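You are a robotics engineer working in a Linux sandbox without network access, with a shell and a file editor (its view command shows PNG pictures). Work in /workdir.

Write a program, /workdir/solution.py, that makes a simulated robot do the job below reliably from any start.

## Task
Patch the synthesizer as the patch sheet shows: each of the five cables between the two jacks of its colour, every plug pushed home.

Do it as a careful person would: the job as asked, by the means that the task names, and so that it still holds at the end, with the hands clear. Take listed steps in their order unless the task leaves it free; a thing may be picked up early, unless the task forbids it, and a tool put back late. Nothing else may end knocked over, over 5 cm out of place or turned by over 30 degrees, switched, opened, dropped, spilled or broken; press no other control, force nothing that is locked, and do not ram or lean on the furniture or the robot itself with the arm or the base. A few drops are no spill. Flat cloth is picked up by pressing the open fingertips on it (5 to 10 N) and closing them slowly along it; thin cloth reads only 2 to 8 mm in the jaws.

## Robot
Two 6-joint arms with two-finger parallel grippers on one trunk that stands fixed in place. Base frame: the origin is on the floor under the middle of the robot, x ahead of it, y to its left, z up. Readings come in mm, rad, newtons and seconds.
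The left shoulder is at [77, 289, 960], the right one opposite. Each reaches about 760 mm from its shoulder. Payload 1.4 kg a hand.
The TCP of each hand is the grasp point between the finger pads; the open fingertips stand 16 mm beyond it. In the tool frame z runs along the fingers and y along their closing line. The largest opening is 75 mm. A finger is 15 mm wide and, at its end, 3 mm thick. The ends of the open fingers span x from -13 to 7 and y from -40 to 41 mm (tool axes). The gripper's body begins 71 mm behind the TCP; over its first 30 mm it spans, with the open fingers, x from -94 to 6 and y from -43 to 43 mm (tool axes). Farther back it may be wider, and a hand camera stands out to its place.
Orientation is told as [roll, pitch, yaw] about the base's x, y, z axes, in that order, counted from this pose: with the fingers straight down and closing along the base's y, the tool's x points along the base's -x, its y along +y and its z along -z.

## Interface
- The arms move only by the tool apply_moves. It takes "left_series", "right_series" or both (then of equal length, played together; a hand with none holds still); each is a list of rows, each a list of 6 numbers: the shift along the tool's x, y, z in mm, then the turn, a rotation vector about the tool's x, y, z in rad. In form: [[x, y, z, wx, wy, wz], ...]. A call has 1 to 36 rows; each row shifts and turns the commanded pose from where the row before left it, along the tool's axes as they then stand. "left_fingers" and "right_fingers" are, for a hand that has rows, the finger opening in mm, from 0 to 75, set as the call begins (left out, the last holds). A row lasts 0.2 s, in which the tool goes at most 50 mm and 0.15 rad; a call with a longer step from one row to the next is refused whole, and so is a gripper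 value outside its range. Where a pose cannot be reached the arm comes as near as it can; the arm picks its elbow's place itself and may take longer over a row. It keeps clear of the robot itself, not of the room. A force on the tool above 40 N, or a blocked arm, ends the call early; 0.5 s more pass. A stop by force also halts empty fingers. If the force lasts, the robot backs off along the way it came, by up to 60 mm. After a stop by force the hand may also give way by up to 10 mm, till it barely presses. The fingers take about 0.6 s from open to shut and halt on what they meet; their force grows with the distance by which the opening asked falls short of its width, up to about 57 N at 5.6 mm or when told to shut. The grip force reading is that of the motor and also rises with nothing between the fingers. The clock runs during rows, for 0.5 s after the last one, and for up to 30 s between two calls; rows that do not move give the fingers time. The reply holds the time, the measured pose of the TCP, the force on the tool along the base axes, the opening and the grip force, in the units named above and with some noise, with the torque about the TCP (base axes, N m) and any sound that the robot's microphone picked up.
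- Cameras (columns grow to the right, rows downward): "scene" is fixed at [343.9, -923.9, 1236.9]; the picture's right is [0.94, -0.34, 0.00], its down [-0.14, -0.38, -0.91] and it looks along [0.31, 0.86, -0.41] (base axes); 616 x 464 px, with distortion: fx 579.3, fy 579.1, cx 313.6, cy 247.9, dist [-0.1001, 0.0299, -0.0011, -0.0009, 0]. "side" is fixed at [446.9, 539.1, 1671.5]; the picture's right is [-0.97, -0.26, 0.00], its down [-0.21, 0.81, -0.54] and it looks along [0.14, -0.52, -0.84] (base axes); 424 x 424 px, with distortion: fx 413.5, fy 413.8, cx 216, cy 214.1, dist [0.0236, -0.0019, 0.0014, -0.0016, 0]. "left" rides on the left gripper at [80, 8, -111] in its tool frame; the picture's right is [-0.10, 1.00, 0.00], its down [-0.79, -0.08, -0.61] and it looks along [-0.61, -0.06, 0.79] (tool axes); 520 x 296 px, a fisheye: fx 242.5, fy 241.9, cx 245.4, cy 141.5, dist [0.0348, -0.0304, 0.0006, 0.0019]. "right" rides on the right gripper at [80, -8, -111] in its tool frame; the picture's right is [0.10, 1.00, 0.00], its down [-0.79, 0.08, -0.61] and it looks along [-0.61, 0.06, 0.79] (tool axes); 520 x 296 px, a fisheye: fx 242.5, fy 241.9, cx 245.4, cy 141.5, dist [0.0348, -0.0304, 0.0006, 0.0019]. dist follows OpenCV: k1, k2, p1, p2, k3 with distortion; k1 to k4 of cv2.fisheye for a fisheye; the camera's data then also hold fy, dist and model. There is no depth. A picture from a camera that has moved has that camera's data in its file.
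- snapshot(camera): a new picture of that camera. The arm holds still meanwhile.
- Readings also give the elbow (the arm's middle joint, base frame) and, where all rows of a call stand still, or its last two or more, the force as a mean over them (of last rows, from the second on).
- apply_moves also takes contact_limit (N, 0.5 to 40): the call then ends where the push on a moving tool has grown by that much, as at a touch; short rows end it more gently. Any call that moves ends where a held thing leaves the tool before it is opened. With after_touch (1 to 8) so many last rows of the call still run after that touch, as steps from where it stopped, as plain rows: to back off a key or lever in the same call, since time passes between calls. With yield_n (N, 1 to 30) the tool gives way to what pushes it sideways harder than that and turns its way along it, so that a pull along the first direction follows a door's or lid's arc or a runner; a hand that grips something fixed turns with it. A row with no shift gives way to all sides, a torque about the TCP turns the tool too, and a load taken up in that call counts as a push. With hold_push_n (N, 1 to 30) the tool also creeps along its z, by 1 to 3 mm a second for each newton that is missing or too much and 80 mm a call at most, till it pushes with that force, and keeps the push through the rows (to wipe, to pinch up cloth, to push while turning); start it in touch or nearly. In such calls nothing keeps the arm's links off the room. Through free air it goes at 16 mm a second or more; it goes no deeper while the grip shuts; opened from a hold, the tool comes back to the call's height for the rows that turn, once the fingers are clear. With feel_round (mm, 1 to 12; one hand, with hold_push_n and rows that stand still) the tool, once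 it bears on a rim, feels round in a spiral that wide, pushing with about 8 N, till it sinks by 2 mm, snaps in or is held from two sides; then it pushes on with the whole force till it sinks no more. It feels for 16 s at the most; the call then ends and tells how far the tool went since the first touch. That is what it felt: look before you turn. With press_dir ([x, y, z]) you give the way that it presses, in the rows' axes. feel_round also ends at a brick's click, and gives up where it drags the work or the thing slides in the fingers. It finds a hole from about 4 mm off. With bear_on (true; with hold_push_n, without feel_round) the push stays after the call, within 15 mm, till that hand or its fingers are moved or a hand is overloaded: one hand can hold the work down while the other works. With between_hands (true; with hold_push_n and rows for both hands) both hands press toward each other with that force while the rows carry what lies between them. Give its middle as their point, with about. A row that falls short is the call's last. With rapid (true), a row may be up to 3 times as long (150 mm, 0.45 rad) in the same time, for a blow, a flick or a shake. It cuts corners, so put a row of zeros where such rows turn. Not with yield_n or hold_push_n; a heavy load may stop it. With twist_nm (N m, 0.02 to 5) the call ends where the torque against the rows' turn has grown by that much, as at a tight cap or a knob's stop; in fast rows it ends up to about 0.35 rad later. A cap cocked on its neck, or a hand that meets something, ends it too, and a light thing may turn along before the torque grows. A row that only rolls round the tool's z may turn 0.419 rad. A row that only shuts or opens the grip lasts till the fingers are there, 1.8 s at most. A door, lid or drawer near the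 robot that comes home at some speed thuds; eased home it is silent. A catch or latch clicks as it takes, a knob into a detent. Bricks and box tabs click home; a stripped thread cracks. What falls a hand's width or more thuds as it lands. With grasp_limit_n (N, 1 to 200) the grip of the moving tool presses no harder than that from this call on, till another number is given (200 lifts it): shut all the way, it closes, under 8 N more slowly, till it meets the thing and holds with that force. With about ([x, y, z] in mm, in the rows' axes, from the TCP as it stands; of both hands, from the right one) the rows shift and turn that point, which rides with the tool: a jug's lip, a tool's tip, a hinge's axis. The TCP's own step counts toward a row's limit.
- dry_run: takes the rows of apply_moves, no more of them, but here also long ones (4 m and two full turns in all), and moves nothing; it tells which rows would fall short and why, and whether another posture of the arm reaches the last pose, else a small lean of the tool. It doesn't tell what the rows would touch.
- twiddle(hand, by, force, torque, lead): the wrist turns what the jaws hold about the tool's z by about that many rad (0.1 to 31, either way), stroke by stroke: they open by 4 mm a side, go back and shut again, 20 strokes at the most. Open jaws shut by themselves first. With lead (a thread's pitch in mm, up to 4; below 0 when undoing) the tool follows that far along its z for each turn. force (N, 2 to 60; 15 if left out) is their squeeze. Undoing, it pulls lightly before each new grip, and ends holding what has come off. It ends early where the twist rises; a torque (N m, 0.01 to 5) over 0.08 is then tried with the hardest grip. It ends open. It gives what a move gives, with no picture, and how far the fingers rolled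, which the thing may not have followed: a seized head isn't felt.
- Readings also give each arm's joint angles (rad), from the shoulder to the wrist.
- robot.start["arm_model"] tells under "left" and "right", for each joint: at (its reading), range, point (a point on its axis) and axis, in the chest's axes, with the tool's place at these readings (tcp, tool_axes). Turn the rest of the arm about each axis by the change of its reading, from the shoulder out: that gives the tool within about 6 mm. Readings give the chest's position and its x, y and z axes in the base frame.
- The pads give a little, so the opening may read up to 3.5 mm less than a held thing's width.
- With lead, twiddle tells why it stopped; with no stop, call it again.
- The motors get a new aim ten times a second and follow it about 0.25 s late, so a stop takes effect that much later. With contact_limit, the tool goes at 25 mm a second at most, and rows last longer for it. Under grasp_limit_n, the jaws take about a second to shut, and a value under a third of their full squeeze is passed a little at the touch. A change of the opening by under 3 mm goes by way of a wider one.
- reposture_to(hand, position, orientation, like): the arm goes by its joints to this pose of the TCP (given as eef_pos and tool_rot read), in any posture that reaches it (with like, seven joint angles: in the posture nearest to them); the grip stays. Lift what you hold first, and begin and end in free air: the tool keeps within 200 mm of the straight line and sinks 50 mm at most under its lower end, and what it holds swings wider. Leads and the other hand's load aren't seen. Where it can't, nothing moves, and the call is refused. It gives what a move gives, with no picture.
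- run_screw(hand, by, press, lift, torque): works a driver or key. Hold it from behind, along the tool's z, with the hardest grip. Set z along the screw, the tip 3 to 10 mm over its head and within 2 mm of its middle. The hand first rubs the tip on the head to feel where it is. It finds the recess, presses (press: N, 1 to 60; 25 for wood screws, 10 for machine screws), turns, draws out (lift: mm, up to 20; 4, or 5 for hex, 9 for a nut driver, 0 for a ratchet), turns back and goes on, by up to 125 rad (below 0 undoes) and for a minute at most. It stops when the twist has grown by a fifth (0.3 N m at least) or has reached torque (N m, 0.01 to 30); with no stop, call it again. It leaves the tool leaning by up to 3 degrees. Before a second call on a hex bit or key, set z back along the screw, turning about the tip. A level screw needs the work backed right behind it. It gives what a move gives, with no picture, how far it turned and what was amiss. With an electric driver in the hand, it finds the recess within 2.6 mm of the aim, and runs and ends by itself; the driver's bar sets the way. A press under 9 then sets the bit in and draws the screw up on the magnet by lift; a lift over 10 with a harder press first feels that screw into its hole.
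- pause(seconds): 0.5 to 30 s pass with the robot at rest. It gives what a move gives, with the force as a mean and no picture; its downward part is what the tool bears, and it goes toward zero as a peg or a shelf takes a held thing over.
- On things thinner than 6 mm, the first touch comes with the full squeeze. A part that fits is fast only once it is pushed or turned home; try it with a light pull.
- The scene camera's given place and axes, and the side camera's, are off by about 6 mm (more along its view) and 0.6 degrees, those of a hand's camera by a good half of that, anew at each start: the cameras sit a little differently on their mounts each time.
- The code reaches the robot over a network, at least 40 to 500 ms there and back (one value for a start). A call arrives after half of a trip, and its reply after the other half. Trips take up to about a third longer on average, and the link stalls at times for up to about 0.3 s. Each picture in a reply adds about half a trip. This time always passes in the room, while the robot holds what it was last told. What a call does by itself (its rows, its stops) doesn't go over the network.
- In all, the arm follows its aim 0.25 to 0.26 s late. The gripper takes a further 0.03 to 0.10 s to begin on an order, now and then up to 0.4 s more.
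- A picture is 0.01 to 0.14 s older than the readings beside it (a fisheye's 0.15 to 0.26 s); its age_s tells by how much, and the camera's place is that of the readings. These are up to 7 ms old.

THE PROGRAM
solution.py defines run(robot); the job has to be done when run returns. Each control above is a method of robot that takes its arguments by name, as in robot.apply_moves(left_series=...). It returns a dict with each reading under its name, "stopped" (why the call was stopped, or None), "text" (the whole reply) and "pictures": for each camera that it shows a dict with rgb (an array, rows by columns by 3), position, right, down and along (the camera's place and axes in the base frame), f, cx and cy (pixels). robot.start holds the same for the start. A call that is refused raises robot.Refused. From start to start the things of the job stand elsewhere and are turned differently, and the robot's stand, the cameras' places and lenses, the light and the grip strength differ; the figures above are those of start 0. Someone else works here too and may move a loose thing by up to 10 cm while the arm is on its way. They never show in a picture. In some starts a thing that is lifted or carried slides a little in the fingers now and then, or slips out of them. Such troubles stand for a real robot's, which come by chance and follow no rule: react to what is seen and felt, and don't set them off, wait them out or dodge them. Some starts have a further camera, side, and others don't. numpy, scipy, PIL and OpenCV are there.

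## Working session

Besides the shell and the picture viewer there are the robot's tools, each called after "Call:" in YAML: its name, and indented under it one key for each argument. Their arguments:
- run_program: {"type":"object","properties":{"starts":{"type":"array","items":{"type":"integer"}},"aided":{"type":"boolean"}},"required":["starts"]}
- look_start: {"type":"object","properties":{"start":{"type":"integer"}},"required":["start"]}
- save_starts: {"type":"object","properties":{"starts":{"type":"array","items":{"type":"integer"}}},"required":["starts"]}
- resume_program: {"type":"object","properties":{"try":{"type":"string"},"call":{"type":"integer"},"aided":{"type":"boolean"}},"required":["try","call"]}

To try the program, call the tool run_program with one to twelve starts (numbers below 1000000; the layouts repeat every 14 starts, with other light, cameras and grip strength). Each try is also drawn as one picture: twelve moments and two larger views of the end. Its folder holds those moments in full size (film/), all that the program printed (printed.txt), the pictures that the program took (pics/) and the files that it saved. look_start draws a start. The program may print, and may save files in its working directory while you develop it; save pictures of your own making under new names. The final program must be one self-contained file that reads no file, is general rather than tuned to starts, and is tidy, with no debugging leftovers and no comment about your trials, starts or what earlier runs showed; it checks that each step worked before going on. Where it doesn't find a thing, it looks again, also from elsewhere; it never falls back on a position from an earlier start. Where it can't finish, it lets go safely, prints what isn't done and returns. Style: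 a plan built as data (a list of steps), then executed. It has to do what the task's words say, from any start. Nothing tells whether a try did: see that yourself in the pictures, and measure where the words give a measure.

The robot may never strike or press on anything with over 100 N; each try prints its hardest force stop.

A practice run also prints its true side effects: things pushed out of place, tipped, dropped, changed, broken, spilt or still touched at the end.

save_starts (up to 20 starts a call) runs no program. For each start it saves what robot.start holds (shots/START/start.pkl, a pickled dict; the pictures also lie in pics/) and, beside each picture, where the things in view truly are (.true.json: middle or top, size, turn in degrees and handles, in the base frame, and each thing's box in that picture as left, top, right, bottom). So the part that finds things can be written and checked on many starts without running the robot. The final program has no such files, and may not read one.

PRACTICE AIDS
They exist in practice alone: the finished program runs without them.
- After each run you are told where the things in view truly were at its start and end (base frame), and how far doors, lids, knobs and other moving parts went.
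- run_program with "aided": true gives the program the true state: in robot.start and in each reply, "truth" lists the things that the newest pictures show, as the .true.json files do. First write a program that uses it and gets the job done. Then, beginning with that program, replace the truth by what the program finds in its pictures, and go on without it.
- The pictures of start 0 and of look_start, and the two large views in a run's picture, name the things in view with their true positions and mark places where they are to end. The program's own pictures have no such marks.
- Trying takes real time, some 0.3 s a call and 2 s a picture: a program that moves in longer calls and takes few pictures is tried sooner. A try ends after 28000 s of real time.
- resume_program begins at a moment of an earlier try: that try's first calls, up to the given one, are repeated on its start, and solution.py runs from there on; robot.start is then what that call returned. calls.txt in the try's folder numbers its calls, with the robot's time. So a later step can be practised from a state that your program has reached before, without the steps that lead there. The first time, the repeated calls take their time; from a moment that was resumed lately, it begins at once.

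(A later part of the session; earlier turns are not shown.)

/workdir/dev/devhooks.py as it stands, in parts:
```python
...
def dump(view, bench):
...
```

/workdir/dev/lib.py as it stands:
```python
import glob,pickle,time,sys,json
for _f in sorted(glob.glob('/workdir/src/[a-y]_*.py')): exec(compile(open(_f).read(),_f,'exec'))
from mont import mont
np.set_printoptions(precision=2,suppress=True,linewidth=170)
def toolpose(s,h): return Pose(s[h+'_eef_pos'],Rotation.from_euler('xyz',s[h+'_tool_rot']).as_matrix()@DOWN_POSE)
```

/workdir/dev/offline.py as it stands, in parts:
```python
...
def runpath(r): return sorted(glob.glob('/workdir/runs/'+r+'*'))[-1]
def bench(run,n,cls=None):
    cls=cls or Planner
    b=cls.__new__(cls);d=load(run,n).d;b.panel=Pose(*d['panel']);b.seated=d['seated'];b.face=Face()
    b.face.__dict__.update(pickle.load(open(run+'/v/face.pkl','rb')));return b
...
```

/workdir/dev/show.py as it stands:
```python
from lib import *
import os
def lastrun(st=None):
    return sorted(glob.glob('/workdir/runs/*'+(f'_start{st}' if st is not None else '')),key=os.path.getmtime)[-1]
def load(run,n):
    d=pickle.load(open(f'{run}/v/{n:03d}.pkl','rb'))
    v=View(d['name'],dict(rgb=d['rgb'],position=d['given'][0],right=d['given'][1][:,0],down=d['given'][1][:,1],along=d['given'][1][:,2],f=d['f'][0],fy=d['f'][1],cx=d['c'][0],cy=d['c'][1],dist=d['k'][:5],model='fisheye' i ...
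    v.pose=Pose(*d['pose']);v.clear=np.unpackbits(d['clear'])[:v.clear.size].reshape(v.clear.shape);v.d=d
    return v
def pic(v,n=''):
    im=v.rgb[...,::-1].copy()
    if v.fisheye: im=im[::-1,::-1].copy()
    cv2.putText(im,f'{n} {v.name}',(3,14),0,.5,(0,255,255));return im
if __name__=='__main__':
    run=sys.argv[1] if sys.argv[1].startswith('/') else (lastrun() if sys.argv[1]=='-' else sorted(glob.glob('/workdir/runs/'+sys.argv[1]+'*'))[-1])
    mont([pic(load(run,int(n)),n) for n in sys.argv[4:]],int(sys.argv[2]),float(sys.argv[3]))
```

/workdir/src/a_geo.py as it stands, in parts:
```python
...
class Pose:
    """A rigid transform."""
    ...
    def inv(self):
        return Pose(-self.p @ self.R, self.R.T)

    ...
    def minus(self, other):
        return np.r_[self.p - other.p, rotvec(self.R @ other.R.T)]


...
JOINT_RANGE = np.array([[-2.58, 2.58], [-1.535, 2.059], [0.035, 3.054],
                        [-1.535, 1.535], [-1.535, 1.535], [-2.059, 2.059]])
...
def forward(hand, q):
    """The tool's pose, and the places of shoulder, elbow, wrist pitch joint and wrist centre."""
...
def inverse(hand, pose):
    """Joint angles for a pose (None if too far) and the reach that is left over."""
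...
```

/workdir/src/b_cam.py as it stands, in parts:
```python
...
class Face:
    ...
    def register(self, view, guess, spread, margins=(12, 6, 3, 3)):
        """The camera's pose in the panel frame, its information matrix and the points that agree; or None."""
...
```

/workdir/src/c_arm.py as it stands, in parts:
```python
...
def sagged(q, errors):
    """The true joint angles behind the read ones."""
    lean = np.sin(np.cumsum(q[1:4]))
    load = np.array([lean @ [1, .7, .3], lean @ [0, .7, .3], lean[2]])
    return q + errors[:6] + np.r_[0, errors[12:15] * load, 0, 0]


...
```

View /workdir/dev/m.png

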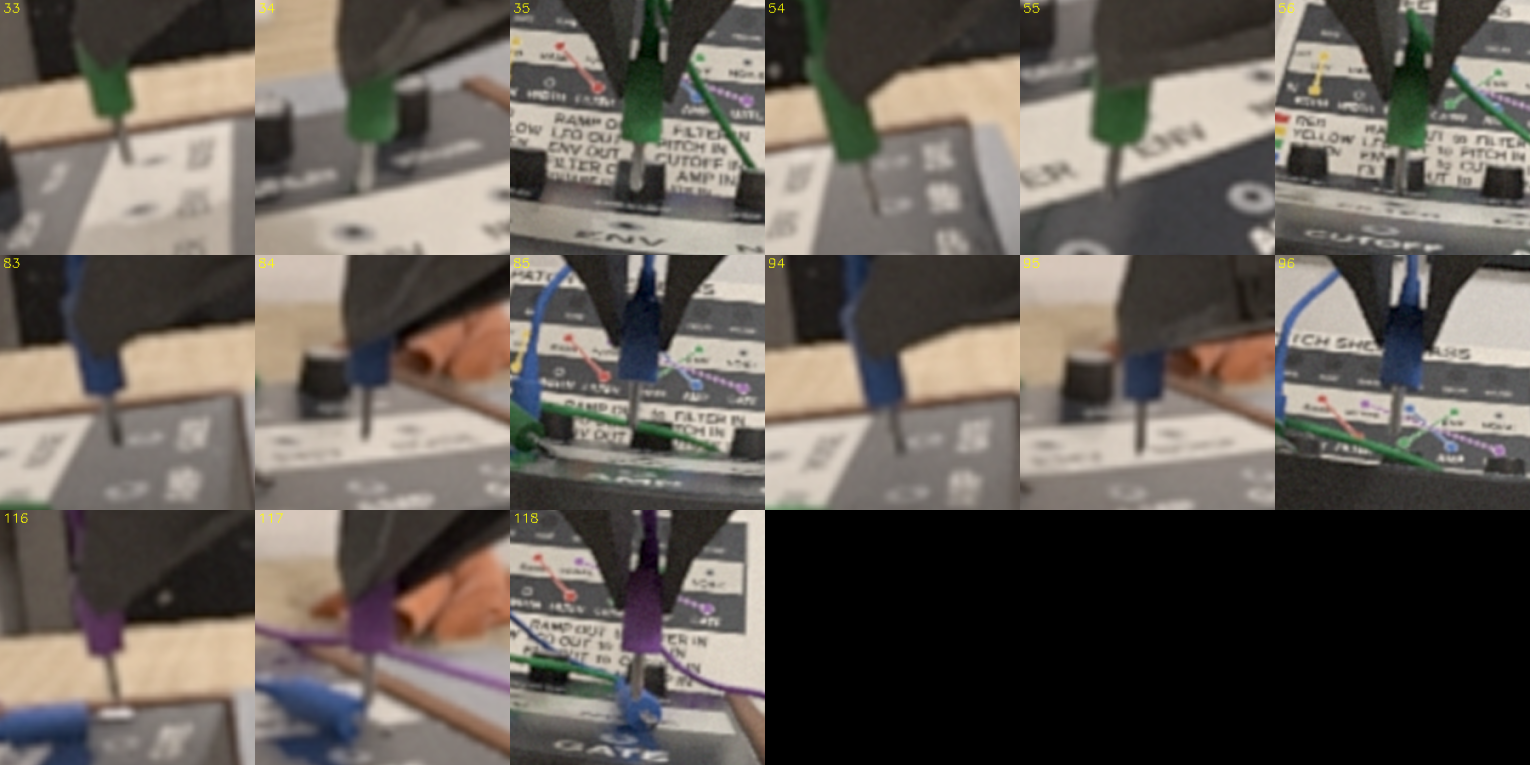

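```bash
cd /workdir/dev; cat > t18.py <<'E'
from offline import *
run=runpath('011')
for n in [2,3,4,5,10,11,132,133,134,135,136,137,138,141,143,144,145,146]:
    d=load(run,n).d;a=d['arms']['left'];print(n,a['q'],np.degrees(sagged(a['q'],a['errors'])-a['q']),a['reading'][0],a['pose'][0], forward('left',a['q'])[1][1:].round().tolist())
print(JOINT_RANGE)
E
python3 t18.py; sed -n 505,530p /workdir/runs/011_start2/calls.txt | cut -c1-250; python3 show.py 011 3 1 133 134 137 138 145 146; ls /workdir/runs/011_start2/film
```

```text
2 [-0.83  0.73  1.25  0.71  0.43 -0.73] [0. 0. 0. 0. 0. 0.] [441.5 -51.5 886.3] [441.5 -51.5 886.3] [[193.0, 156.0, 1157.0], [361.0, -27.0, 1114.0], [383.0, -50.0, 1048.0]]
3 [-0.36  0.98  0.75  1.09 -0.09  0.37] [ 1.46  0.39 -1.13  4.77  0.19 -1.53] [553.  112.4 884.9] [541.55 130.11 884.63] [[284.0, 215.0, 1107.0], [518.0, 125.0, 1127.0], [540.0, 116.0, 1057.0]]
4 [-0.35  0.38  1.68  0.42 -0.21  0.35] [ 1.03  1.25 -2.04  5.56  0.28 -2.22] [500.4 119.2 927.7] [491.3  130.52 920.04] [[171.0, 260.0, 1205.0], [400.0, 176.0, 1143.0], [443.0, 161.0, 1084.0]]
5 [-0.5   0.83  0.9   1.09  0.12 -0.43] [ 0.61  2.3  -5.17  8.26  0.11 -2.49] [504.   57.8 919.7] [491.53  69.03 921.58] [[248.0, 197.0, 1139.0], [468.0, 76.0, 1161.0], [489.0, 65.0, 1091.0]]
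10 [-0.33  0.9   1.02  1.12 -0.    0.46] [ 0.76  2.89 -3.68  6.54  0.01 -2.8 ] [504.9 167.7 855.3] [489.97 177.   850.67] [[274.0, 227.0, 1125.0], [511.0, 145.0, 1099.0], [519.0, 143.0, 1026.0]]
11 [ 0.    0.82  1.16  0.77 -0.42  0.98] [ 0.65  3.18 -4.11  6.02 -0.17 -2.8 ] [590.5 265.6 864.2] [578.52 269.82 852.14] [[273.0, 300.0, 1140.0], [522.0, 301.0, 1096.0], [550.0, 301.0, 1028.0]]
132 [-0.21  0.64  1.44  0.76 -0.16  0.63] [ 0.97  2.74 -2.39  4.46  0.51 -2.74] [510.1 205.5 862. ] [499.61 215.22 850.31] [[234.0, 264.0, 1171.0], [472.0, 214.0, 1104.0], [494.0, 209.0, 1034.0]]
133 [-0.38  0.29  2.04  0.28  0.28 -0.5 ] [ 0.94  3.19 -2.54  4.64  0.47 -2.76] [444.2 176.5 861.1] [438.85 185.11 847.11] [[150.0, 265.0, 1213.0], [354.0, 184.0, 1088.0], [388.0, 171.0, 1024.0]]
134 [-0.21  1.27  0.57  1.32 -0.2  -0.34] [ 0.91  2.6  -2.5   4.26  0.46 -2.82] [516.4 154.1 795.3] [505.21 163.24 787.57] [[326.0, 243.0, 1037.0], [573.0, 190.0, 1028.0], [571.0, 191.0, 954.0]]
135 [-0.22  0.59  1.5   0.78 -0.18  0.61] [ 0.91  2.89 -2.5   4.49  0.46 -2.82] [487.3 199.  865.1] [477.37 207.73 854.16] [[224.0, 263.0, 1179.0], [460.0, 210.0, 1108.0], [479.0, 205.0, 1036.0]]
136 [-0.51  0.13  2.01  0.54  0.3  -0.64] [ 0.91  3.18 -2.41  4.58  0.43 -2.81] [391.8 140.6 908.2] [387.72 149.03 896.87] [[107.0, 274.0, 1222.0], [314.0, 157.0, 1140.0], [343.0, 140.0, 1074.0]]
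137 [-0.23  1.17  0.8   1.36 -0.23 -0.35] [ 0.81  2.32 -2.2   4.12  0.41 -2.88] [464.5 152.  802.7] [455.21 159.28 799.  ] [[316.0, 240.0, 1063.0], [559.0, 183.0, 1024.0], [545.0, 186.0, 951.0]]
138 [-0.2   1.25  0.61  1.31 -0.19 -0.32] [ 0.81  2.24 -2.17  4.25  0.41 -2.88] [516.2 161.7 796.5] [504.5  169.81 790.61] [[325.0, 246.0, 1043.0], [572.0, 195.0, 1030.0], [570.0, 196.0, 956.0]]
141 [-0.67  0.6   2.24 -1.01  0.62 -0.17] [ 0.81  2.68 -2.24  5.05  0.41 -2.88] [504.5  64.  864.5] [506.47  70.32 838.22] [[193.0, 195.0, 1178.0], [295.0, 115.0, 961.0], [351.0, 70.0, 942.0]]
143 [-0.26  0.92  0.98  1.18 -0.02  0.55] [ 0.81  2.35 -2.16  4.31  0.41 -2.88] [506.8 201.2 852.5] [494.61 210.17 845.8 ] [[283.0, 240.0, 1119.0], [525.0, 175.0, 1095.0], [529.0, 174.0, 1021.0]]
144 [-0.39  0.3   2.01  0.33  0.3  -0.56] [ 0.8   2.98 -2.32  4.64  0.35 -2.87] [441.7 173.2 862.4] [435.15 181.   848.98] [[151.0, 263.0, 1212.0], [356.0, 180.0, 1091.0], [389.0, 166.0, 1026.0]]
145 [-0.17  1.19  0.73  1.32 -0.12 -0.01] [ 0.72  2.23 -2.21  4.32  0.27 -2.94] [498.5 204.4 796.9] [485.89 210.59 793.17] [[322.0, 255.0, 1058.0], [569.0, 213.0, 1030.0], [561.0, 214.0, 957.0]]
146 [ 0.01  0.61  1.48  0.76 -0.2   0.89] [ 0.72  2.46 -2.17  4.63  0.27 -2.94] [517.1 304.7 863.8] [503.2  309.47 853.03] [[232.0, 302.0, 1176.0], [474.0, 304.0, 1106.0], [495.0, 304.0, 1035.0]]
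[[-2.58  2.58]
 [-1.53  2.06]
 [ 0.04  3.05]
 [-1.53  1.53]
 [-1.53  1.53]
 [-2.06  2.06]]
505 1067.4 s snapshot
506 1073.1 s apply_moves
507 1073.2 s snapshot
508 1074.0 s snapshot
509 1076.1 s apply_moves
510 1078.1 s apply_moves
511 1080.1 s apply_moves
512 1082.3 s apply_moves
513 1083.6 s apply_moves
514 1085.0 s apply_moves
515 1086.4 s apply_moves
516 1087.8 s apply_moves
517 1089.3 s apply_moves
518 1091.1 s apply_moves
519 1092.5 s apply_moves
520 1093.8 s apply_moves
521 1093.9 s snapshot
522 1098.1 s apply_moves
523 1102.3 s apply_moves
524 1102.3 s snapshot
525 1106.3 s apply_moves
526 1106.3 s snapshot
527 1109.9 s apply_moves
528 1110.0 s snapshot
529 1112.3 s apply_moves
530 1115.0 s apply_moves
00_0s.png
01_48s.png
02_86s.png
03_143s.png
04_233s.png
05_327s.png
06_512s.png
07_675s.png
08_844s.png
09_886s.png
10_1040s.png
11_1252s.png
```

View /workdir/dev/m.png

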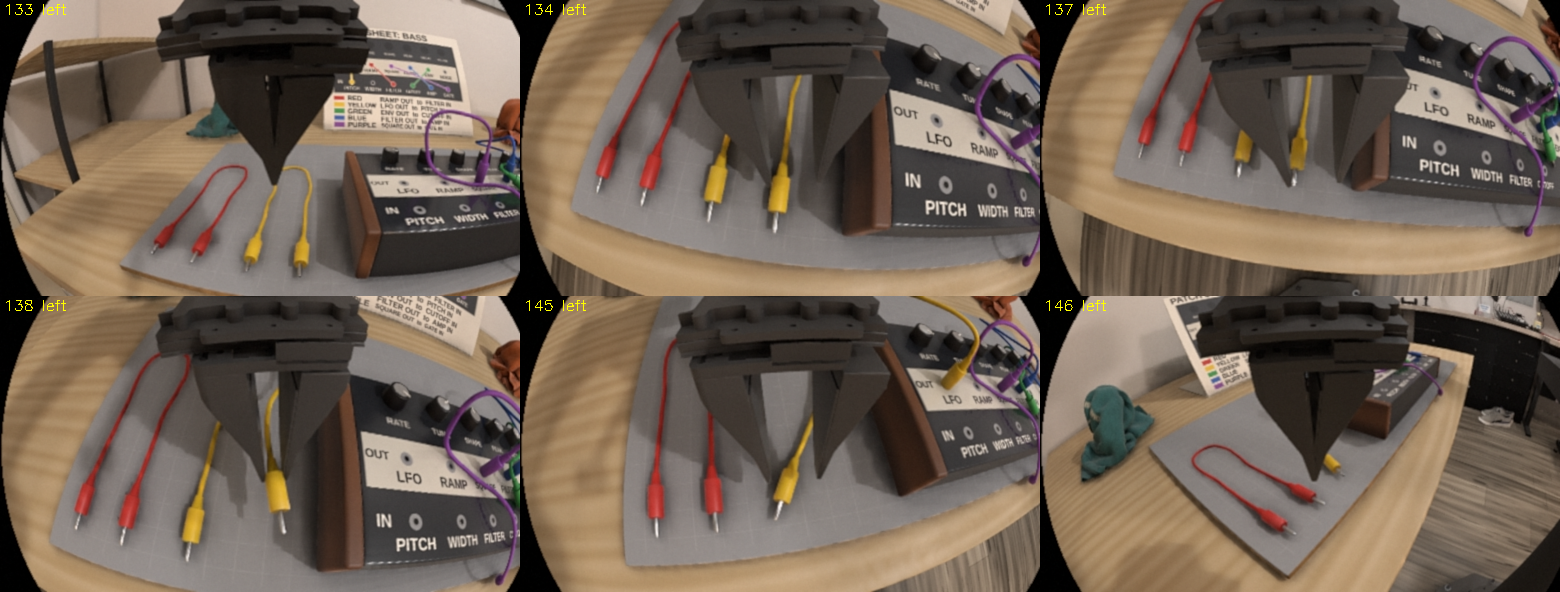

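```bash
cd /workdir/dev; cat > t19.py <<'E'
from offline import *
run=runpath('011');b=bench(run,34)
P=Pose([523,-50,795.5]);out=[]
for n in range(2,146):
    v=load(run,n)
    if not v.fisheye: continue
    g=b.panel.inv()@v.pose
    f=b.face.register(v,g,(8,.05),(20,12,6,3,3))
    a=v.d['arms'][v.name]
    if f and len(f[2])>=10:
        rd=Pose(*a['reading']);mount=rd.inv()@v.given
        tool=P@f[0]@mount.inv();q=inverse(v.name,tool)[0];q0=inverse(v.name,rd)[0]
        out.append(dict(n=n,hand=v.name,q=a['q'],reading=(rd.p,rd.R),mount=(mount.p,mount.R),seen=(f[0].p,f[0].R),info=f[1],np=len(f[2])))
        print(n,v.name,len(f[2]),a['q'],'dq',np.degrees(q-q0).round(1) if q is not None and q0 is not None else None,'model',(b.panel@f[0]).minus(v.pose)*[1,1,1,57.3,57.3,57.3])
    else: print(n,v.name,'none',a['q'])
pickle.dump(out,open('sight011.pkl','wb'))
E
python3 t19.py | sort -s -k2,2
```

```text
2 left 46 [-0.83  0.73  1.25  0.71  0.43 -0.73] dq [ 1.4  2.5 -4.1  6.1 -0.1 -1.5] model [ 2.03  2.68 -4.05  2.39  3.03  2.94]
3 left 46 [-0.36  0.98  0.75  1.09 -0.09  0.37] dq [ 0.9  5.9 -9.4  9.8  0.  -2.5] model [ -2.03  -8.24 -12.53   0.29   2.15   0.65]
4 left 44 [-0.35  0.38  1.68  0.42 -0.21  0.35] dq [ 1.1  3.1 -5.6  5.9 -0.3 -2.4] model [ 7.81 -5.36 -4.02 -1.16 -1.22  0.21]
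5 left 42 [-0.5   0.83  0.9   1.09  0.12 -0.43] dq [ 1.2  5.1 -9.1  8.9 -0.  -2.1] model [ 3.65 -4.5  -7.94 -0.25 -0.18  0.42]
10 left 17 [-0.33  0.9   1.02  1.12 -0.    0.46] dq [ 0.8  4.8 -8.9  8.6 -0.  -2.4] model [ 3.07 -3.16  1.48 -0.28 -0.94 -0.15]
11 left 40 [ 0.    0.82  1.16  0.77 -0.42  0.98] dq [ 0.3  4.5 -7.5  8.  -0.  -3.4] model [-2.86 -3.07 -1.41  0.14  0.6   0.25]
13 left 22 [-0.66  0.93  0.82  0.87 -0.32  0.66] dq [ 1.5  3.7 -6.4  7.7 -0.1 -1.9] model [ 1.65  6.34  2.61  0.03 -0.61  0.08]
22 left 30 [-0.49  0.66  1.51  0.88 -0.78  1.62] dq [ 1.7  4.1 -6.6  8.9  0.2 -0.7] model [ 5.07  4.81 -4.12  0.49 -0.21 -0.36]
23 left none [-0.82  0.38  2.01  0.25  0.68 -0.91]
25 left 27 [-0.49  0.65  1.53  0.87 -0.78  1.62] dq [ 1.8  4.1 -6.5  8.9  0.2 -0.7] model [ 4.96  5.15 -4.24  0.52 -0.18 -0.33]
26 left none [-0.82  0.37  2.02  0.24  0.68 -0.91]
33 left 32 [-0.49  0.67  1.51  0.87 -0.78  1.62] dq [ 1.8  4.1 -6.6  8.9  0.2 -0.7] model [ 5.15  5.2  -4.14  0.5  -0.22 -0.34]
34 left 39 [-0.79  0.51  1.66  0.29  0.53 -0.59] dq [ 1.6  2.  -2.8  5.1 -0.4 -1.7] model [-2.18  5.11 -5.29  0.13  0.29 -0.11]
36 left 33 [-0.49  0.67  1.5   0.88 -0.79  1.62] dq [ 1.6  4.2 -6.7  9.1  0.2 -0.7] model [ 5.4   4.23 -2.75  0.44 -0.15 -0.42]
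37 left 38 [-0.79  0.5   1.65  0.29  0.53 -0.59] dq [ 1.6  2.1 -2.8  5.1 -0.4 -1.7] model [-0.2   4.41 -3.16 -0.03  0.08  0.06]
39 left 33 [-0.49  0.66  1.51  0.89 -0.79  1.62] dq [ 1.7  4.1 -6.6  9.1  0.2 -0.6] model [ 2.45  2.14 -1.01  0.11 -0.16 -0.21]
40 left 40 [-0.79  0.5   1.65  0.29  0.52 -0.59] dq [ 1.6  2.  -2.7  5.1 -0.4 -1.6] model [ 0.1   3.28 -2.08 -0.14  0.12  0.09]
46 left 35 [-0.48  0.58  1.64  0.86 -0.79  1.64] dq [ 1.8  3.9 -6.   8.5  0.3 -0.6] model [ 1.32  2.03 -0.99  0.07 -0.22 -0.08]
47 left 33 [-0.73  0.16  2.35 -0.19  0.34 -0.32] dq [ 2.3  2.1 -2.   4.1 -0.9 -1.5] model [-0.62  3.76 -6.83 -0.39 -0.31  0.08]
51 left 26 [-1.04  1.08  0.72  1.38  0.22  1.09] dq [ 2.   3.8 -7.7  8.   0.4 -0.9] model [ 6.96  3.78  6.59 -0.34 -0.52 -0.44]
54 left 35 [-0.48  0.58  1.64  0.84 -0.79  1.64] dq [ 1.7  3.9 -5.9  8.4  0.3 -0.8] model [ 0.17  0.76 -1.47 -0.05  0.13 -0.13]
55 left 28 [-0.69  0.42  1.78  0.19  0.47 -0.51] dq [ 1.6  2.2 -2.9  5.2 -0.5 -1.9] model [-1.17  1.11 -1.82 -0.24  0.03  0.06]
57 left 36 [-0.48  0.58  1.63  0.85 -0.79  1.63] dq [ 2.   4.  -6.   8.5  0.3 -0.6] model [ 1.02  2.31 -0.31 -0.03  0.06  0.02]
58 left 32 [-0.74  0.17  2.35 -0.19  0.34 -0.32] dq [ 2.3  2.2 -2.   4.1 -0.9 -1.4] model [-0.35  2.98 -4.64 -0.44 -0.36  0.11]
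60 left 35 [-0.48  0.58  1.65  0.85 -0.79  1.64] dq [ 1.9  3.8 -5.9  8.5  0.2 -0.7] model [ 0.64  1.87  0.05 -0.09  0.03  0.1 ]
61 left 41 [-0.8   0.23  2.25 -0.14  0.38 -0.38] dq [ 2.4  1.9 -1.7  4.  -1.1 -1.2] model [ 0.95  4.36 -3.6  -0.46 -0.25 -0.2 ]
67 left 21 [-0.35  1.11  0.75  0.5  -0.42  0.5 ] dq [ 0.9  5.  -7.4  9.3 -0.  -2.9] model [-7.63 -4.05 -8.73  0.48  2.21  0.34]
68 left none [-0.57  0.4   1.85  0.03  0.08 -0.05]
74 left 23 [-0.35  1.1   0.76  0.5  -0.42  0.5 ] dq [ 0.9  4.9 -7.   9.1 -0.  -2.9] model [-7.6  -4.13 -8.64  0.55  2.24  0.27]
75 left 13 [-0.58  0.39  1.86  0.02  0.09 -0.05] dq [ 7.5 -2.   1.6  3.2 -5.3  1.8] model [ 7.02 41.52  5.75 -1.53 -1.57 -0.12]
77 left 36 [-0.58  0.39  1.86  0.02  0.09 -0.05] dq [ 1.5  2.5 -3.   5.6 -0.7 -2.3] model [-3.81 -0.52 -3.13 -0.16  0.38  0.06]
78 left 38 [-0.95  0.76  1.32  0.96  0.77 -1.5 ] dq [ 1.4  2.2 -3.7  5.3  0.6 -1.2] model [2.34 0.25 2.52 0.5  0.38 0.03]
83 left 26 [-0.58  0.52  1.75  0.5  -0.75  1.21] dq [ 2.   3.1 -4.6  7.5 -0.2 -1. ] model [ 0.23  2.2  -0.75 -0.12 -0.19  0.24]
84 left 38 [-0.85  0.31  2.09  0.21  0.66 -0.87] dq [ 2.   1.7 -1.8  3.6 -0.4 -0.8] model [ 0.86  3.4  -1.28 -0.31 -0.26 -0.15]
86 left 27 [-0.65  0.33  2.07  0.12 -0.62  0.82] dq [ 2.3  2.7 -3.5  6.8 -0.8 -0.9] model [-0.11  2.36 -1.82 -0.34 -0.2  -0.14]
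87 left 25 [-0.44  0.95  0.87  0.88 -0.71  1.06] dq [ 1.2  5.  -8.7  9.4 -0.  -2.1] model [-1.78 -2.87 -2.2   0.23  0.71  0.06]
94 left 25 [-0.59  0.53  1.73  0.5  -0.75  1.2 ] dq [ 2.1  3.2 -4.7  7.9 -0.2 -0.8] model [ 0.31  1.98 -0.57 -0.12 -0.04  0.19]
95 left 33 [-0.85  0.33  2.06  0.22  0.66 -0.88] dq [ 2.   1.6 -1.6  3.4 -0.3 -0.7] model [ 0.84  3.71 -1.04 -0.29 -0.14 -0.27]
97 left 25 [-0.59  0.54  1.72  0.52 -0.75  1.21] dq [ 1.8  3.2 -4.8  8.  -0.2 -0.8] model [-0.12  0.15 -0.34 -0.07  0.02 -0.22]
98 left 35 [-0.85  0.33  2.06  0.22  0.66 -0.88] dq [ 2.   1.6 -1.8  3.6 -0.4 -0.8] model [ 1.23  2.94 -0.81 -0.17  0.01 -0.19]
101 left 18 [-0.64  0.87  0.78  0.93 -0.24  0.47] dq [ 1.5  4.4 -7.7  8.6 -0.2 -2. ] model [-1.39  0.    1.03  0.29  0.24  0.11]
105 left 17 [-0.64  0.87  0.78  0.93 -0.24  0.47] dq [ 1.4  3.8 -6.7  7.9 -0.1 -2. ] model [-1.69 -0.82  1.37  0.24 -0.13 -0.01]
116 left 21 [-0.64  0.48  1.83  0.25 -0.65  0.89] dq [ 2.1  2.6 -3.8  7.1 -0.5 -1.2] model [ 0.65  2.08 -0.65 -0.13 -0.19  0.19]
117 left 32 [-0.98  0.53  1.74  0.39  0.69 -0.96] dq [ 1.9  1.3 -1.7  4.  -0.1 -0.9] model [ 1.45  2.95  1.    0.08  0.   -0.04]
127 left 18 [-0.29  1.01  0.94  0.42 -0.43  0.5 ] dq [ 0.7  4.1 -7.2  8.2  0.  -3.2] model [-1.76 -7.8   0.29 -0.21  0.59  0.26]
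128 left 20 [-0.46  0.42  1.81  0.04  0.04 -0.01] dq [ 1.1  2.5 -3.3  5.7 -0.5 -2.5] model [-1.89 -3.57 -1.53 -0.39 -0.01 -0.19]
130 left 22 [-0.46  0.42  1.81  0.04  0.04 -0.01] dq [ 1.2  2.7 -3.4  5.8 -0.6 -2.6] model [-2.04 -3.07 -2.74 -0.31  0.21 -0.11]
131 left 21 [-0.95  0.61  1.67  0.01  0.2  -0.18] dq [ 1.7  1.3 -1.6  4.9 -0.7 -1.6] model [ 0.64  3.34  0.15  0.03 -0.17 -0.28]
132 left 26 [-0.21  0.64  1.44  0.76 -0.16  0.63] dq [ 0.7  3.5 -5.6  6.9 -0.1 -2.7] model [-0.27 -5.52  0.58 -0.13 -0.08 -0.01]
133 left 21 [-0.38  0.29  2.04  0.28  0.28 -0.5 ] dq [ 1.   2.9 -3.7  5.7 -0.2 -2.4] model [-1.21 -3.43 -1.47 -0.25  0.18  0.06]
134 left none [-0.21  1.27  0.57  1.32 -0.2  -0.34]
135 left 21 [-0.22  0.59  1.5   0.78 -0.18  0.61] dq [ 0.8  3.2 -5.1  6.7  0.1 -2.6] model [-0.79 -3.35  1.4   0.04 -0.2  -0.03]
136 left 32 [-0.51  0.13  2.01  0.54  0.3  -0.64] dq [ 1.5  2.8 -3.2  5.  -0.4 -1.7] model [-1.48  0.24 -2.04 -0.33  0.03 -0.22]
137 left 18 [-0.23  1.17  0.8   1.36 -0.23 -0.35] dq [  0.4   7.2 -11.4  11.5   0.4  -2.5] model [-1.58 -5.2   1.07  0.87  3.13 -0.64]
138 left 22 [-0.2   1.25  0.61  1.31 -0.19 -0.32] dq [  0.2   6.2 -12.2  10.3   0.3  -2.7] model [-2.63 -6.73  3.65  0.12  0.21 -0.68]
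141 left none [-0.67  0.6   2.24 -1.01  0.62 -0.17]
143 left 11 [-0.26  0.92  0.98  1.18 -0.02  0.55] dq [ 0.6  4.8 -8.6  8.5 -0.1 -2.6] model [ 1.36 -3.71  2.41 -0.11  0.19 -0.26]
144 left 19 [-0.39  0.3   2.01  0.33  0.3  -0.56] dq [ 1.   2.9 -3.7  5.7 -0.2 -2.4] model [-1.33 -2.98 -1.23 -0.29  0.04 -0.02]
145 left 16 [-0.17  1.19  0.73  1.32 -0.12 -0.01] dq [  0.1   7.7 -10.9  11.4   0.2  -2.7] model [-5.73 -5.38 -3.85  0.72  4.04 -0.54]
6 right 46 [ 0.53  0.91  0.87  1.13 -0.13  0.5 ] dq [ 0.6  0.9 -1.6  1.6 -2.  -2.7] model [-3.86 -6.81 -5.42 -2.9  -0.27  3.17]
7 right 46 [ 0.37  0.23  2.02  0.31 -0.18  0.37] dq [ 0.6 -0.1  0.2  0.6 -2.  -2.7] model [-0.68 -3.22 -4.29  0.06 -0.03  0.1 ]
8 right 46 [ 0.15  0.6   1.28  1.02  0.17 -0.47] dq [ 0.5  0.2 -0.4  0.3 -1.5 -2.8] model [  3.12  -3.09 -10.17   0.62  -0.59   0.38]
9 right 45 [ 0.78  0.52  1.43  1.12 -0.58  1.51] dq [ 1.1  1.2 -1.4  2.  -2.  -1.8] model [ -0.62   0.02 -11.52  -0.39   0.13   0.21]
12 right 26 [ 0.34  0.91  0.87  0.87  0.25 -0.38] dq [ 0.3  0.5 -0.5  0.4 -1.6 -2.8] model [-0.79 -0.44 -0.84 -0.07 -0.03 -0.06]
14 right 35 [0.02 1.08 0.68 1.36 0.02 0.11] dq [ 0.7  0.4 -1.   0.9 -1.5 -2.7] model [ 1.58  0.57  0.49  0.43 -0.2   0.03]
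15 right 41 [-0.24  0.65  1.47  0.7   0.45 -0.87] dq [ 0.6 -0.3  0.8 -0.7 -1.1 -2.2] model [ 0.33  2.04 -1.27  0.22 -0.41 -0.09]
18 right 41 [0.01 0.94 0.93 1.25 0.03 0.04] dq [ 0.5  0.2 -0.6  0.6 -1.5 -2.7] model [ 1.15 -0.57  0.14  0.32 -0.13 -0.14]
19 right 40 [-0.21  0.75  1.29  0.91  0.51 -1.16] dq [ 0.7  0.1  0.  -0.2 -0.9 -2.3] model [ 1.07  1.94 -0.4   0.07 -0.21  0.11]
20 right 26 [0.01 1.18 0.75 1.37 0.09 0.26] dq [ 0.5  0.3 -0.7  0.5 -1.6 -2.7] model [ 2.16 -0.86 -0.15  0.21 -0.14 -0.15]
21 right 26 [0.01 1.22 0.68 1.45 0.07 0.27] dq [ 0.7  0.5 -1.3  0.8 -1.6 -2.7] model [ 2.01  0.92 -0.1   0.18 -0.15  0.04]
24 right none [ 0.52  0.6   2.33 -1.07 -0.48  0.21]
27 right none [ 0.53  0.65  2.33 -1.18 -0.5   0.17]
28 right 35 [0.02 0.93 0.96 1.23 0.02 0.12] dq [ 0.6  0.1 -0.3  0.6 -1.5 -2.6] model [0.77 0.43 0.25 0.24 0.09 0.06]
29 right 33 [-0.26  0.57  1.61  0.65  0.45 -0.87] dq [ 0.6 -0.2  0.7 -0.6 -1.1 -2.2] model [-0.1   1.26 -1.61  0.13 -0.09 -0.14]
30 right 24 [ 0.34  0.51  1.49  1.04 -0.23  1.34] dq [ 1.   0.4 -0.8  1.5 -1.8 -2. ] model [ 0.45  0.    0.59  0.12 -0.18 -0.1 ]
31 right 16 [0.17 0.92 1.03 1.21 0.2  1.45] dq [ 0.9  0.5 -1.2  1.6 -1.7 -2.5] model [ 0.62  0.36  0.58  0.07 -0.09  0.14]
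32 right 15 [0.18 0.92 1.03 1.21 0.2  1.46] dq [ 1.1 -0.  -0.2  0.8 -2.  -2.3] model [-0.83  2.01 -0.63 -0.27 -0.38  0.17]
35 right 36 [ 0.48  0.48  2.16 -0.5  -0.41  0.32] dq [ 0.6 -0.   0.6  0.  -2.1 -3.1] model [ 0.64 -1.38 -1.59 -0.16 -0.14  0.05]
38 right 34 [ 0.44  0.54  1.82  0.05 -0.31  0.36] dq [ 0.8 -0.2  0.5  0.4 -2.  -3. ] model [ 0.31  0.   -0.7  -0.12 -0.05  0.21]
41 right 37 [ 0.43  0.56  1.76  0.16 -0.29  0.37] dq [ 0.6 -0.1  0.4  0.5 -2.  -2.9] model [ 0.69 -0.26 -0.09 -0.09 -0.07 -0.02]
42 right 40 [0.03 0.92 0.97 1.23 0.02 0.12] dq [ 0.7 -0.1  0.1  0.3 -1.5 -2.7] model [0.04 0.57 0.26 0.21 0.01 0.17]
43 right 38 [-0.26  0.56  1.61  0.65  0.45 -0.88] dq [ 0.7 -0.3  0.8 -0.7 -1.1 -2.2] model [ 0.25  1.98 -1.55  0.11 -0.22 -0.  ]
44 right 34 [ 0.38  1.06  0.7   1.26  0.05 -0.19] dq [ 0.4  1.  -2.   1.4 -1.7 -2.9] model [-0.23 -0.93  0.61 -0.24  0.14  0.08]
45 right 40 [ 0.38  1.12  0.57  1.32  0.05 -0.25] dq [ 0.4  1.2 -2.1  1.4 -1.8 -2.8] model [-0.26 -1.24 -0.22 -0.37  0.16 -0.06]
48 right none [ 0.7   0.52  2.33 -0.84 -0.64  0.33]
49 right 36 [-0.03  0.52  1.66  0.68  0.02  0.05] dq [ 0.7 -0.4  0.5  0.3 -1.5 -2.6] model [-0.04  0.2   0.46  0.24 -0.1   0.02]
50 right 23 [-0.09  0.95  0.89  1.15  0.25 -1.03] dq [ 0.7 -0.2  0.5 -0.4 -1.  -2.5] model [-0.73  1.78 -0.51 -0.02 -0.31  0.1 ]
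52 right 15 [0.22 0.77 1.29 1.06 0.19 1.65] dq [ 1.   0.1 -0.6  1.3 -1.8 -2.4] model [-0.12  0.67  0.39 -0.18 -0.28  0.01]
53 right 15 [0.25 0.76 1.28 1.08 0.13 1.69] dq [ 1.2  0.4 -0.8  1.5 -2.  -2.1] model [-0.2   1.92 -0.68 -0.36 -0.22  0.06]
56 right 34 [ 0.66  0.44  2.21 -0.46 -0.56  0.43] dq [ 0.6  0.1  0.5 -0.  -2.3 -3.2] model [ 0.71 -1.65 -2.88 -0.32 -0.24  0.11]
59 right none [ 0.71  0.54  2.38 -0.97 -0.68  0.31]
62 right none [ 0.73  0.58  2.39 -1.09 -0.7   0.27]
63 right 37 [-0.16  0.55  1.61  0.71  0.09 -0.19] dq [ 0.6 -0.5  0.6  0.1 -1.4 -2.5] model [ 0.13 -0.01 -0.25  0.26 -0.08 -0.11]
64 right 30 [-0.35  0.79  1.23  0.91  0.51 -1.13] dq [ 0.7 -0.3  0.8 -0.7 -0.8 -2.2] model [ 0.62  2.31 -1.16  0.08 -0.05  0.07]
65 right 12 [-0.1   1.2   0.73  1.37 -0.09 -0.02] dq [ 0.5  0.  -0.3  0.2 -1.2 -2.7] model [ 1.18 -0.71 -0.48  0.25 -0.12 -0.22]
66 right 15 [-0.1   1.18  0.79  1.39 -0.08 -0.03] dq [ 0.5  0.  -0.1  0.  -1.2 -2.7] model [ 1.25 -0.39 -1.25  0.22 -0.06 -0.24]
69 right none [ 0.64  0.66  2.2  -0.99 -0.6   0.25]
70 right 33 [-0.15  0.26  2.11  0.24  0.09 -0.07] dq [ 0.7 -0.7  0.8  0.1 -1.6 -2.4] model [-0.12  0.13 -0.52  0.24 -0.19 -0.02]
71 right 37 [-0.31  0.75  1.28  0.91  0.22 -0.75] dq [ 0.7 -0.5  1.  -0.5 -1.  -2.3] model [ 0.19  1.93 -1.12  0.15 -0.06 -0.01]
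72 right 32 [0.26 1.18 0.55 1.3  0.35 0.63] dq [ 0.6  0.5 -1.   1.3 -2.  -2.8] model [-0.88 -0.2   0.45 -0.38  0.15  0.2 ]
73 right 33 [0.28 0.91 1.04 0.96 0.26 0.83] dq [ 0.7  0.3 -0.3  1.1 -2.1 -2.7] model [-0.18  0.16 -0.63 -0.35  0.27  0.11]
76 right 26 [ 0.61  0.56  2.11 -0.6  -0.52  0.35] dq [ 0.6  0.1  0.5 -0.1 -2.1 -3.3] model [ 0.57 -1.31 -2.61 -0.36 -0.17 -0.09]
79 right 36 [0.04 1.02 0.8  1.3  0.02 0.06] dq [ 0.7  0.2 -0.3  0.6 -1.5 -2.7] model [-0.31  0.5  -0.18  0.05  0.19  0.07]
80 right 35 [-0.15  0.85  1.13  0.82  0.44 -0.84] dq [ 0.6 -0.4  1.1 -0.8 -1.1 -2.3] model [-0.64  1.21 -0.44 -0.   -0.11  0.06]
81 right none [ 0.03  1.2   0.62  1.45  0.25 -1.17]
82 right none [ 0.02  1.15  0.73  1.38  0.26 -1.14]
85 right 15 [ 0.57  0.42  2.41 -0.77 -0.5   0.32] dq [ 1.1  0.1  0.5  0.2 -2.7 -2.9] model [-0.91  0.18 -2.54 -0.35 -0.16 -0.23]
88 right none [ 0.59  0.47  2.46 -0.95 -0.53  0.3 ]
89 right 32 [0.03 1.07 0.7  1.36 0.02 0.05] dq [ 0.6 -0.  -0.2  0.5 -1.4 -2.7] model [0.15 0.3  0.47 0.06 0.11 0.04]
90 right 29 [-0.16  0.88  1.08  0.86  0.44 -0.85] dq [ 0.5 -0.5  1.2 -0.8 -1.1 -2.4] model [-1.16  0.62 -0.42 -0.06 -0.15 -0.13]
91 right 30 [0.17 0.58 1.64 1.02 0.25 1.14] dq [ 0.7  0.1 -0.7  1.4 -1.8 -2.5] model [ 1.92 -0.96  0.87 -0.07 -0.09 -0.09]
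92 right 26 [0.23 1.08 0.73 1.37 0.19 0.79] dq [ 0.5  0.8 -1.6  1.5 -1.9 -2.6] model [ 1.22 -1.38  0.28 -0.13  0.09 -0.14]
93 right 32 [0.24 1.05 0.78 1.35 0.16 0.8 ] dq [ 0.8  0.8 -1.6  1.7 -1.9 -2.6] model [ 0.25  0.4   0.14 -0.14  0.26  0.14]
96 right none [ 0.59  0.54  2.5  -1.17 -0.54  0.23]
99 right none [ 0.59  0.59  2.53 -1.31 -0.56  0.21]
100 right 26 [ 0.27  0.9   0.89  0.87  0.27 -0.39] dq [ 0.4 -0.1  0.5 -0.2 -1.6 -2.8] model [-0.86 -1.23 -0.07 -0.24 -0.11 -0.06]
102 right none [ 0.2   1.21  0.73  0.74 -0.01  1.76]
103 right none [ 0.23  1.21  0.74  0.76 -0.09  1.84]
104 right 24 [ 0.27  0.91  0.86  0.89  0.26 -0.4 ] dq [ 0.4  0.1  0.3 -0.  -1.6 -2.8] model [-0.81 -1.48 -0.19 -0.22 -0.11 -0.07]
106 right none [ 0.08  1.24  0.79  0.53  0.7  -0.95]
107 right none [ 0.1   1.23  0.81  0.5   0.65 -0.9 ]
112 right 31 [-0.14  0.58  1.56  0.73  0.07 -0.14] dq [ 0.5 -0.6  0.8 -0.  -1.3 -2.5] model [-0.3  -0.55 -0.31  0.34 -0.03 -0.09]
113 right 24 [-0.39  0.86  1.1   0.98  0.51 -1.13] dq [ 0.6 -0.6  1.6 -1.2 -0.7 -2.2] model [-0.32  2.18 -2.3   0.21 -0.13 -0.02]
114 right none [ 0.    1.21  0.75  1.41 -0.25 -0.78]
115 right none [-0.01  1.15  0.85  1.35 -0.23 -0.79]
118 right 28 [ 0.4   0.31  2.44 -0.62 -0.32  0.26] dq [ 0.6 -0.2  0.7 -0.  -2.  -3.1] model [-0.4  -1.72 -2.41 -0.13  0.01  0.06]
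119 right 28 [-0.26  0.66  1.48  0.56  0.3  -0.47] dq [ 0.4 -0.8  1.7 -0.9 -1.3 -2.2] model [-0.62  0.09 -1.26  0.22 -0.15 -0.29]
120 right 39 [ 0.17  0.67  1.24  0.95 -0.    0.15] dq [ 0.6 -0.3  0.4  0.3 -1.7 -2.7] model [-1.11 -0.24  0.73  0.05 -0.06  0.06]
121 right none [-0.04  0.34  2.62 -0.89  0.73 -0.29]
122 right none [-0.07  0.46  2.59 -1.04  0.86 -0.28]
123 right 36 [-0.09  0.76  1.24  0.89  0.13 -0.41] dq [ 0.6 -0.5  1.1 -0.5 -1.3 -2.5] model [-0.59  0.92 -0.71  0.12 -0.2   0.03]
124 right 18 [-0.29  1.    0.83  1.24  0.53 -1.38] dq [ 0.6 -0.7  1.7 -1.2 -0.5 -2.3] model [-0.46  1.53 -1.46  0.12 -0.28  0.04]
125 right none [ 0.07  1.14  0.84  1.19 -0.25 -1.36]
126 right none [ 0.05  1.15  0.83  1.2  -0.23 -1.34]
129 right 23 [ 0.69  0.63  1.96 -0.48 -0.6   0.39] dq [ 0.6  0.2  0.5 -0.1 -2.  -3.4] model [-0.23 -1.17 -2.68 -0.34 -0.09  0.22]
139 right 23 [ 0.35  0.47  1.83  0.63  0.78 -1.23] dq [ 0.2  0.4 -0.4  0.  -1.5 -2.6] model [ 0.99 -2.9   0.21 -0.76 -0.42 -0.13]
140 right 28 [ 0.7   0.29  2.11  0.27 -0.64  0.96] dq [ 0.9  0.3  0.   1.1 -2.3 -2.2] model [ 0.5  -1.6  -1.84 -0.14 -0.12 -0.11]
142 right 27 [ 0.7   0.29  2.11  0.27 -0.64  0.96] dq [ 0.9  0.3  0.   1.  -2.3 -2.3] model [ 0.18 -1.15 -2.06 -0.12 -0.15 -0.02]
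```

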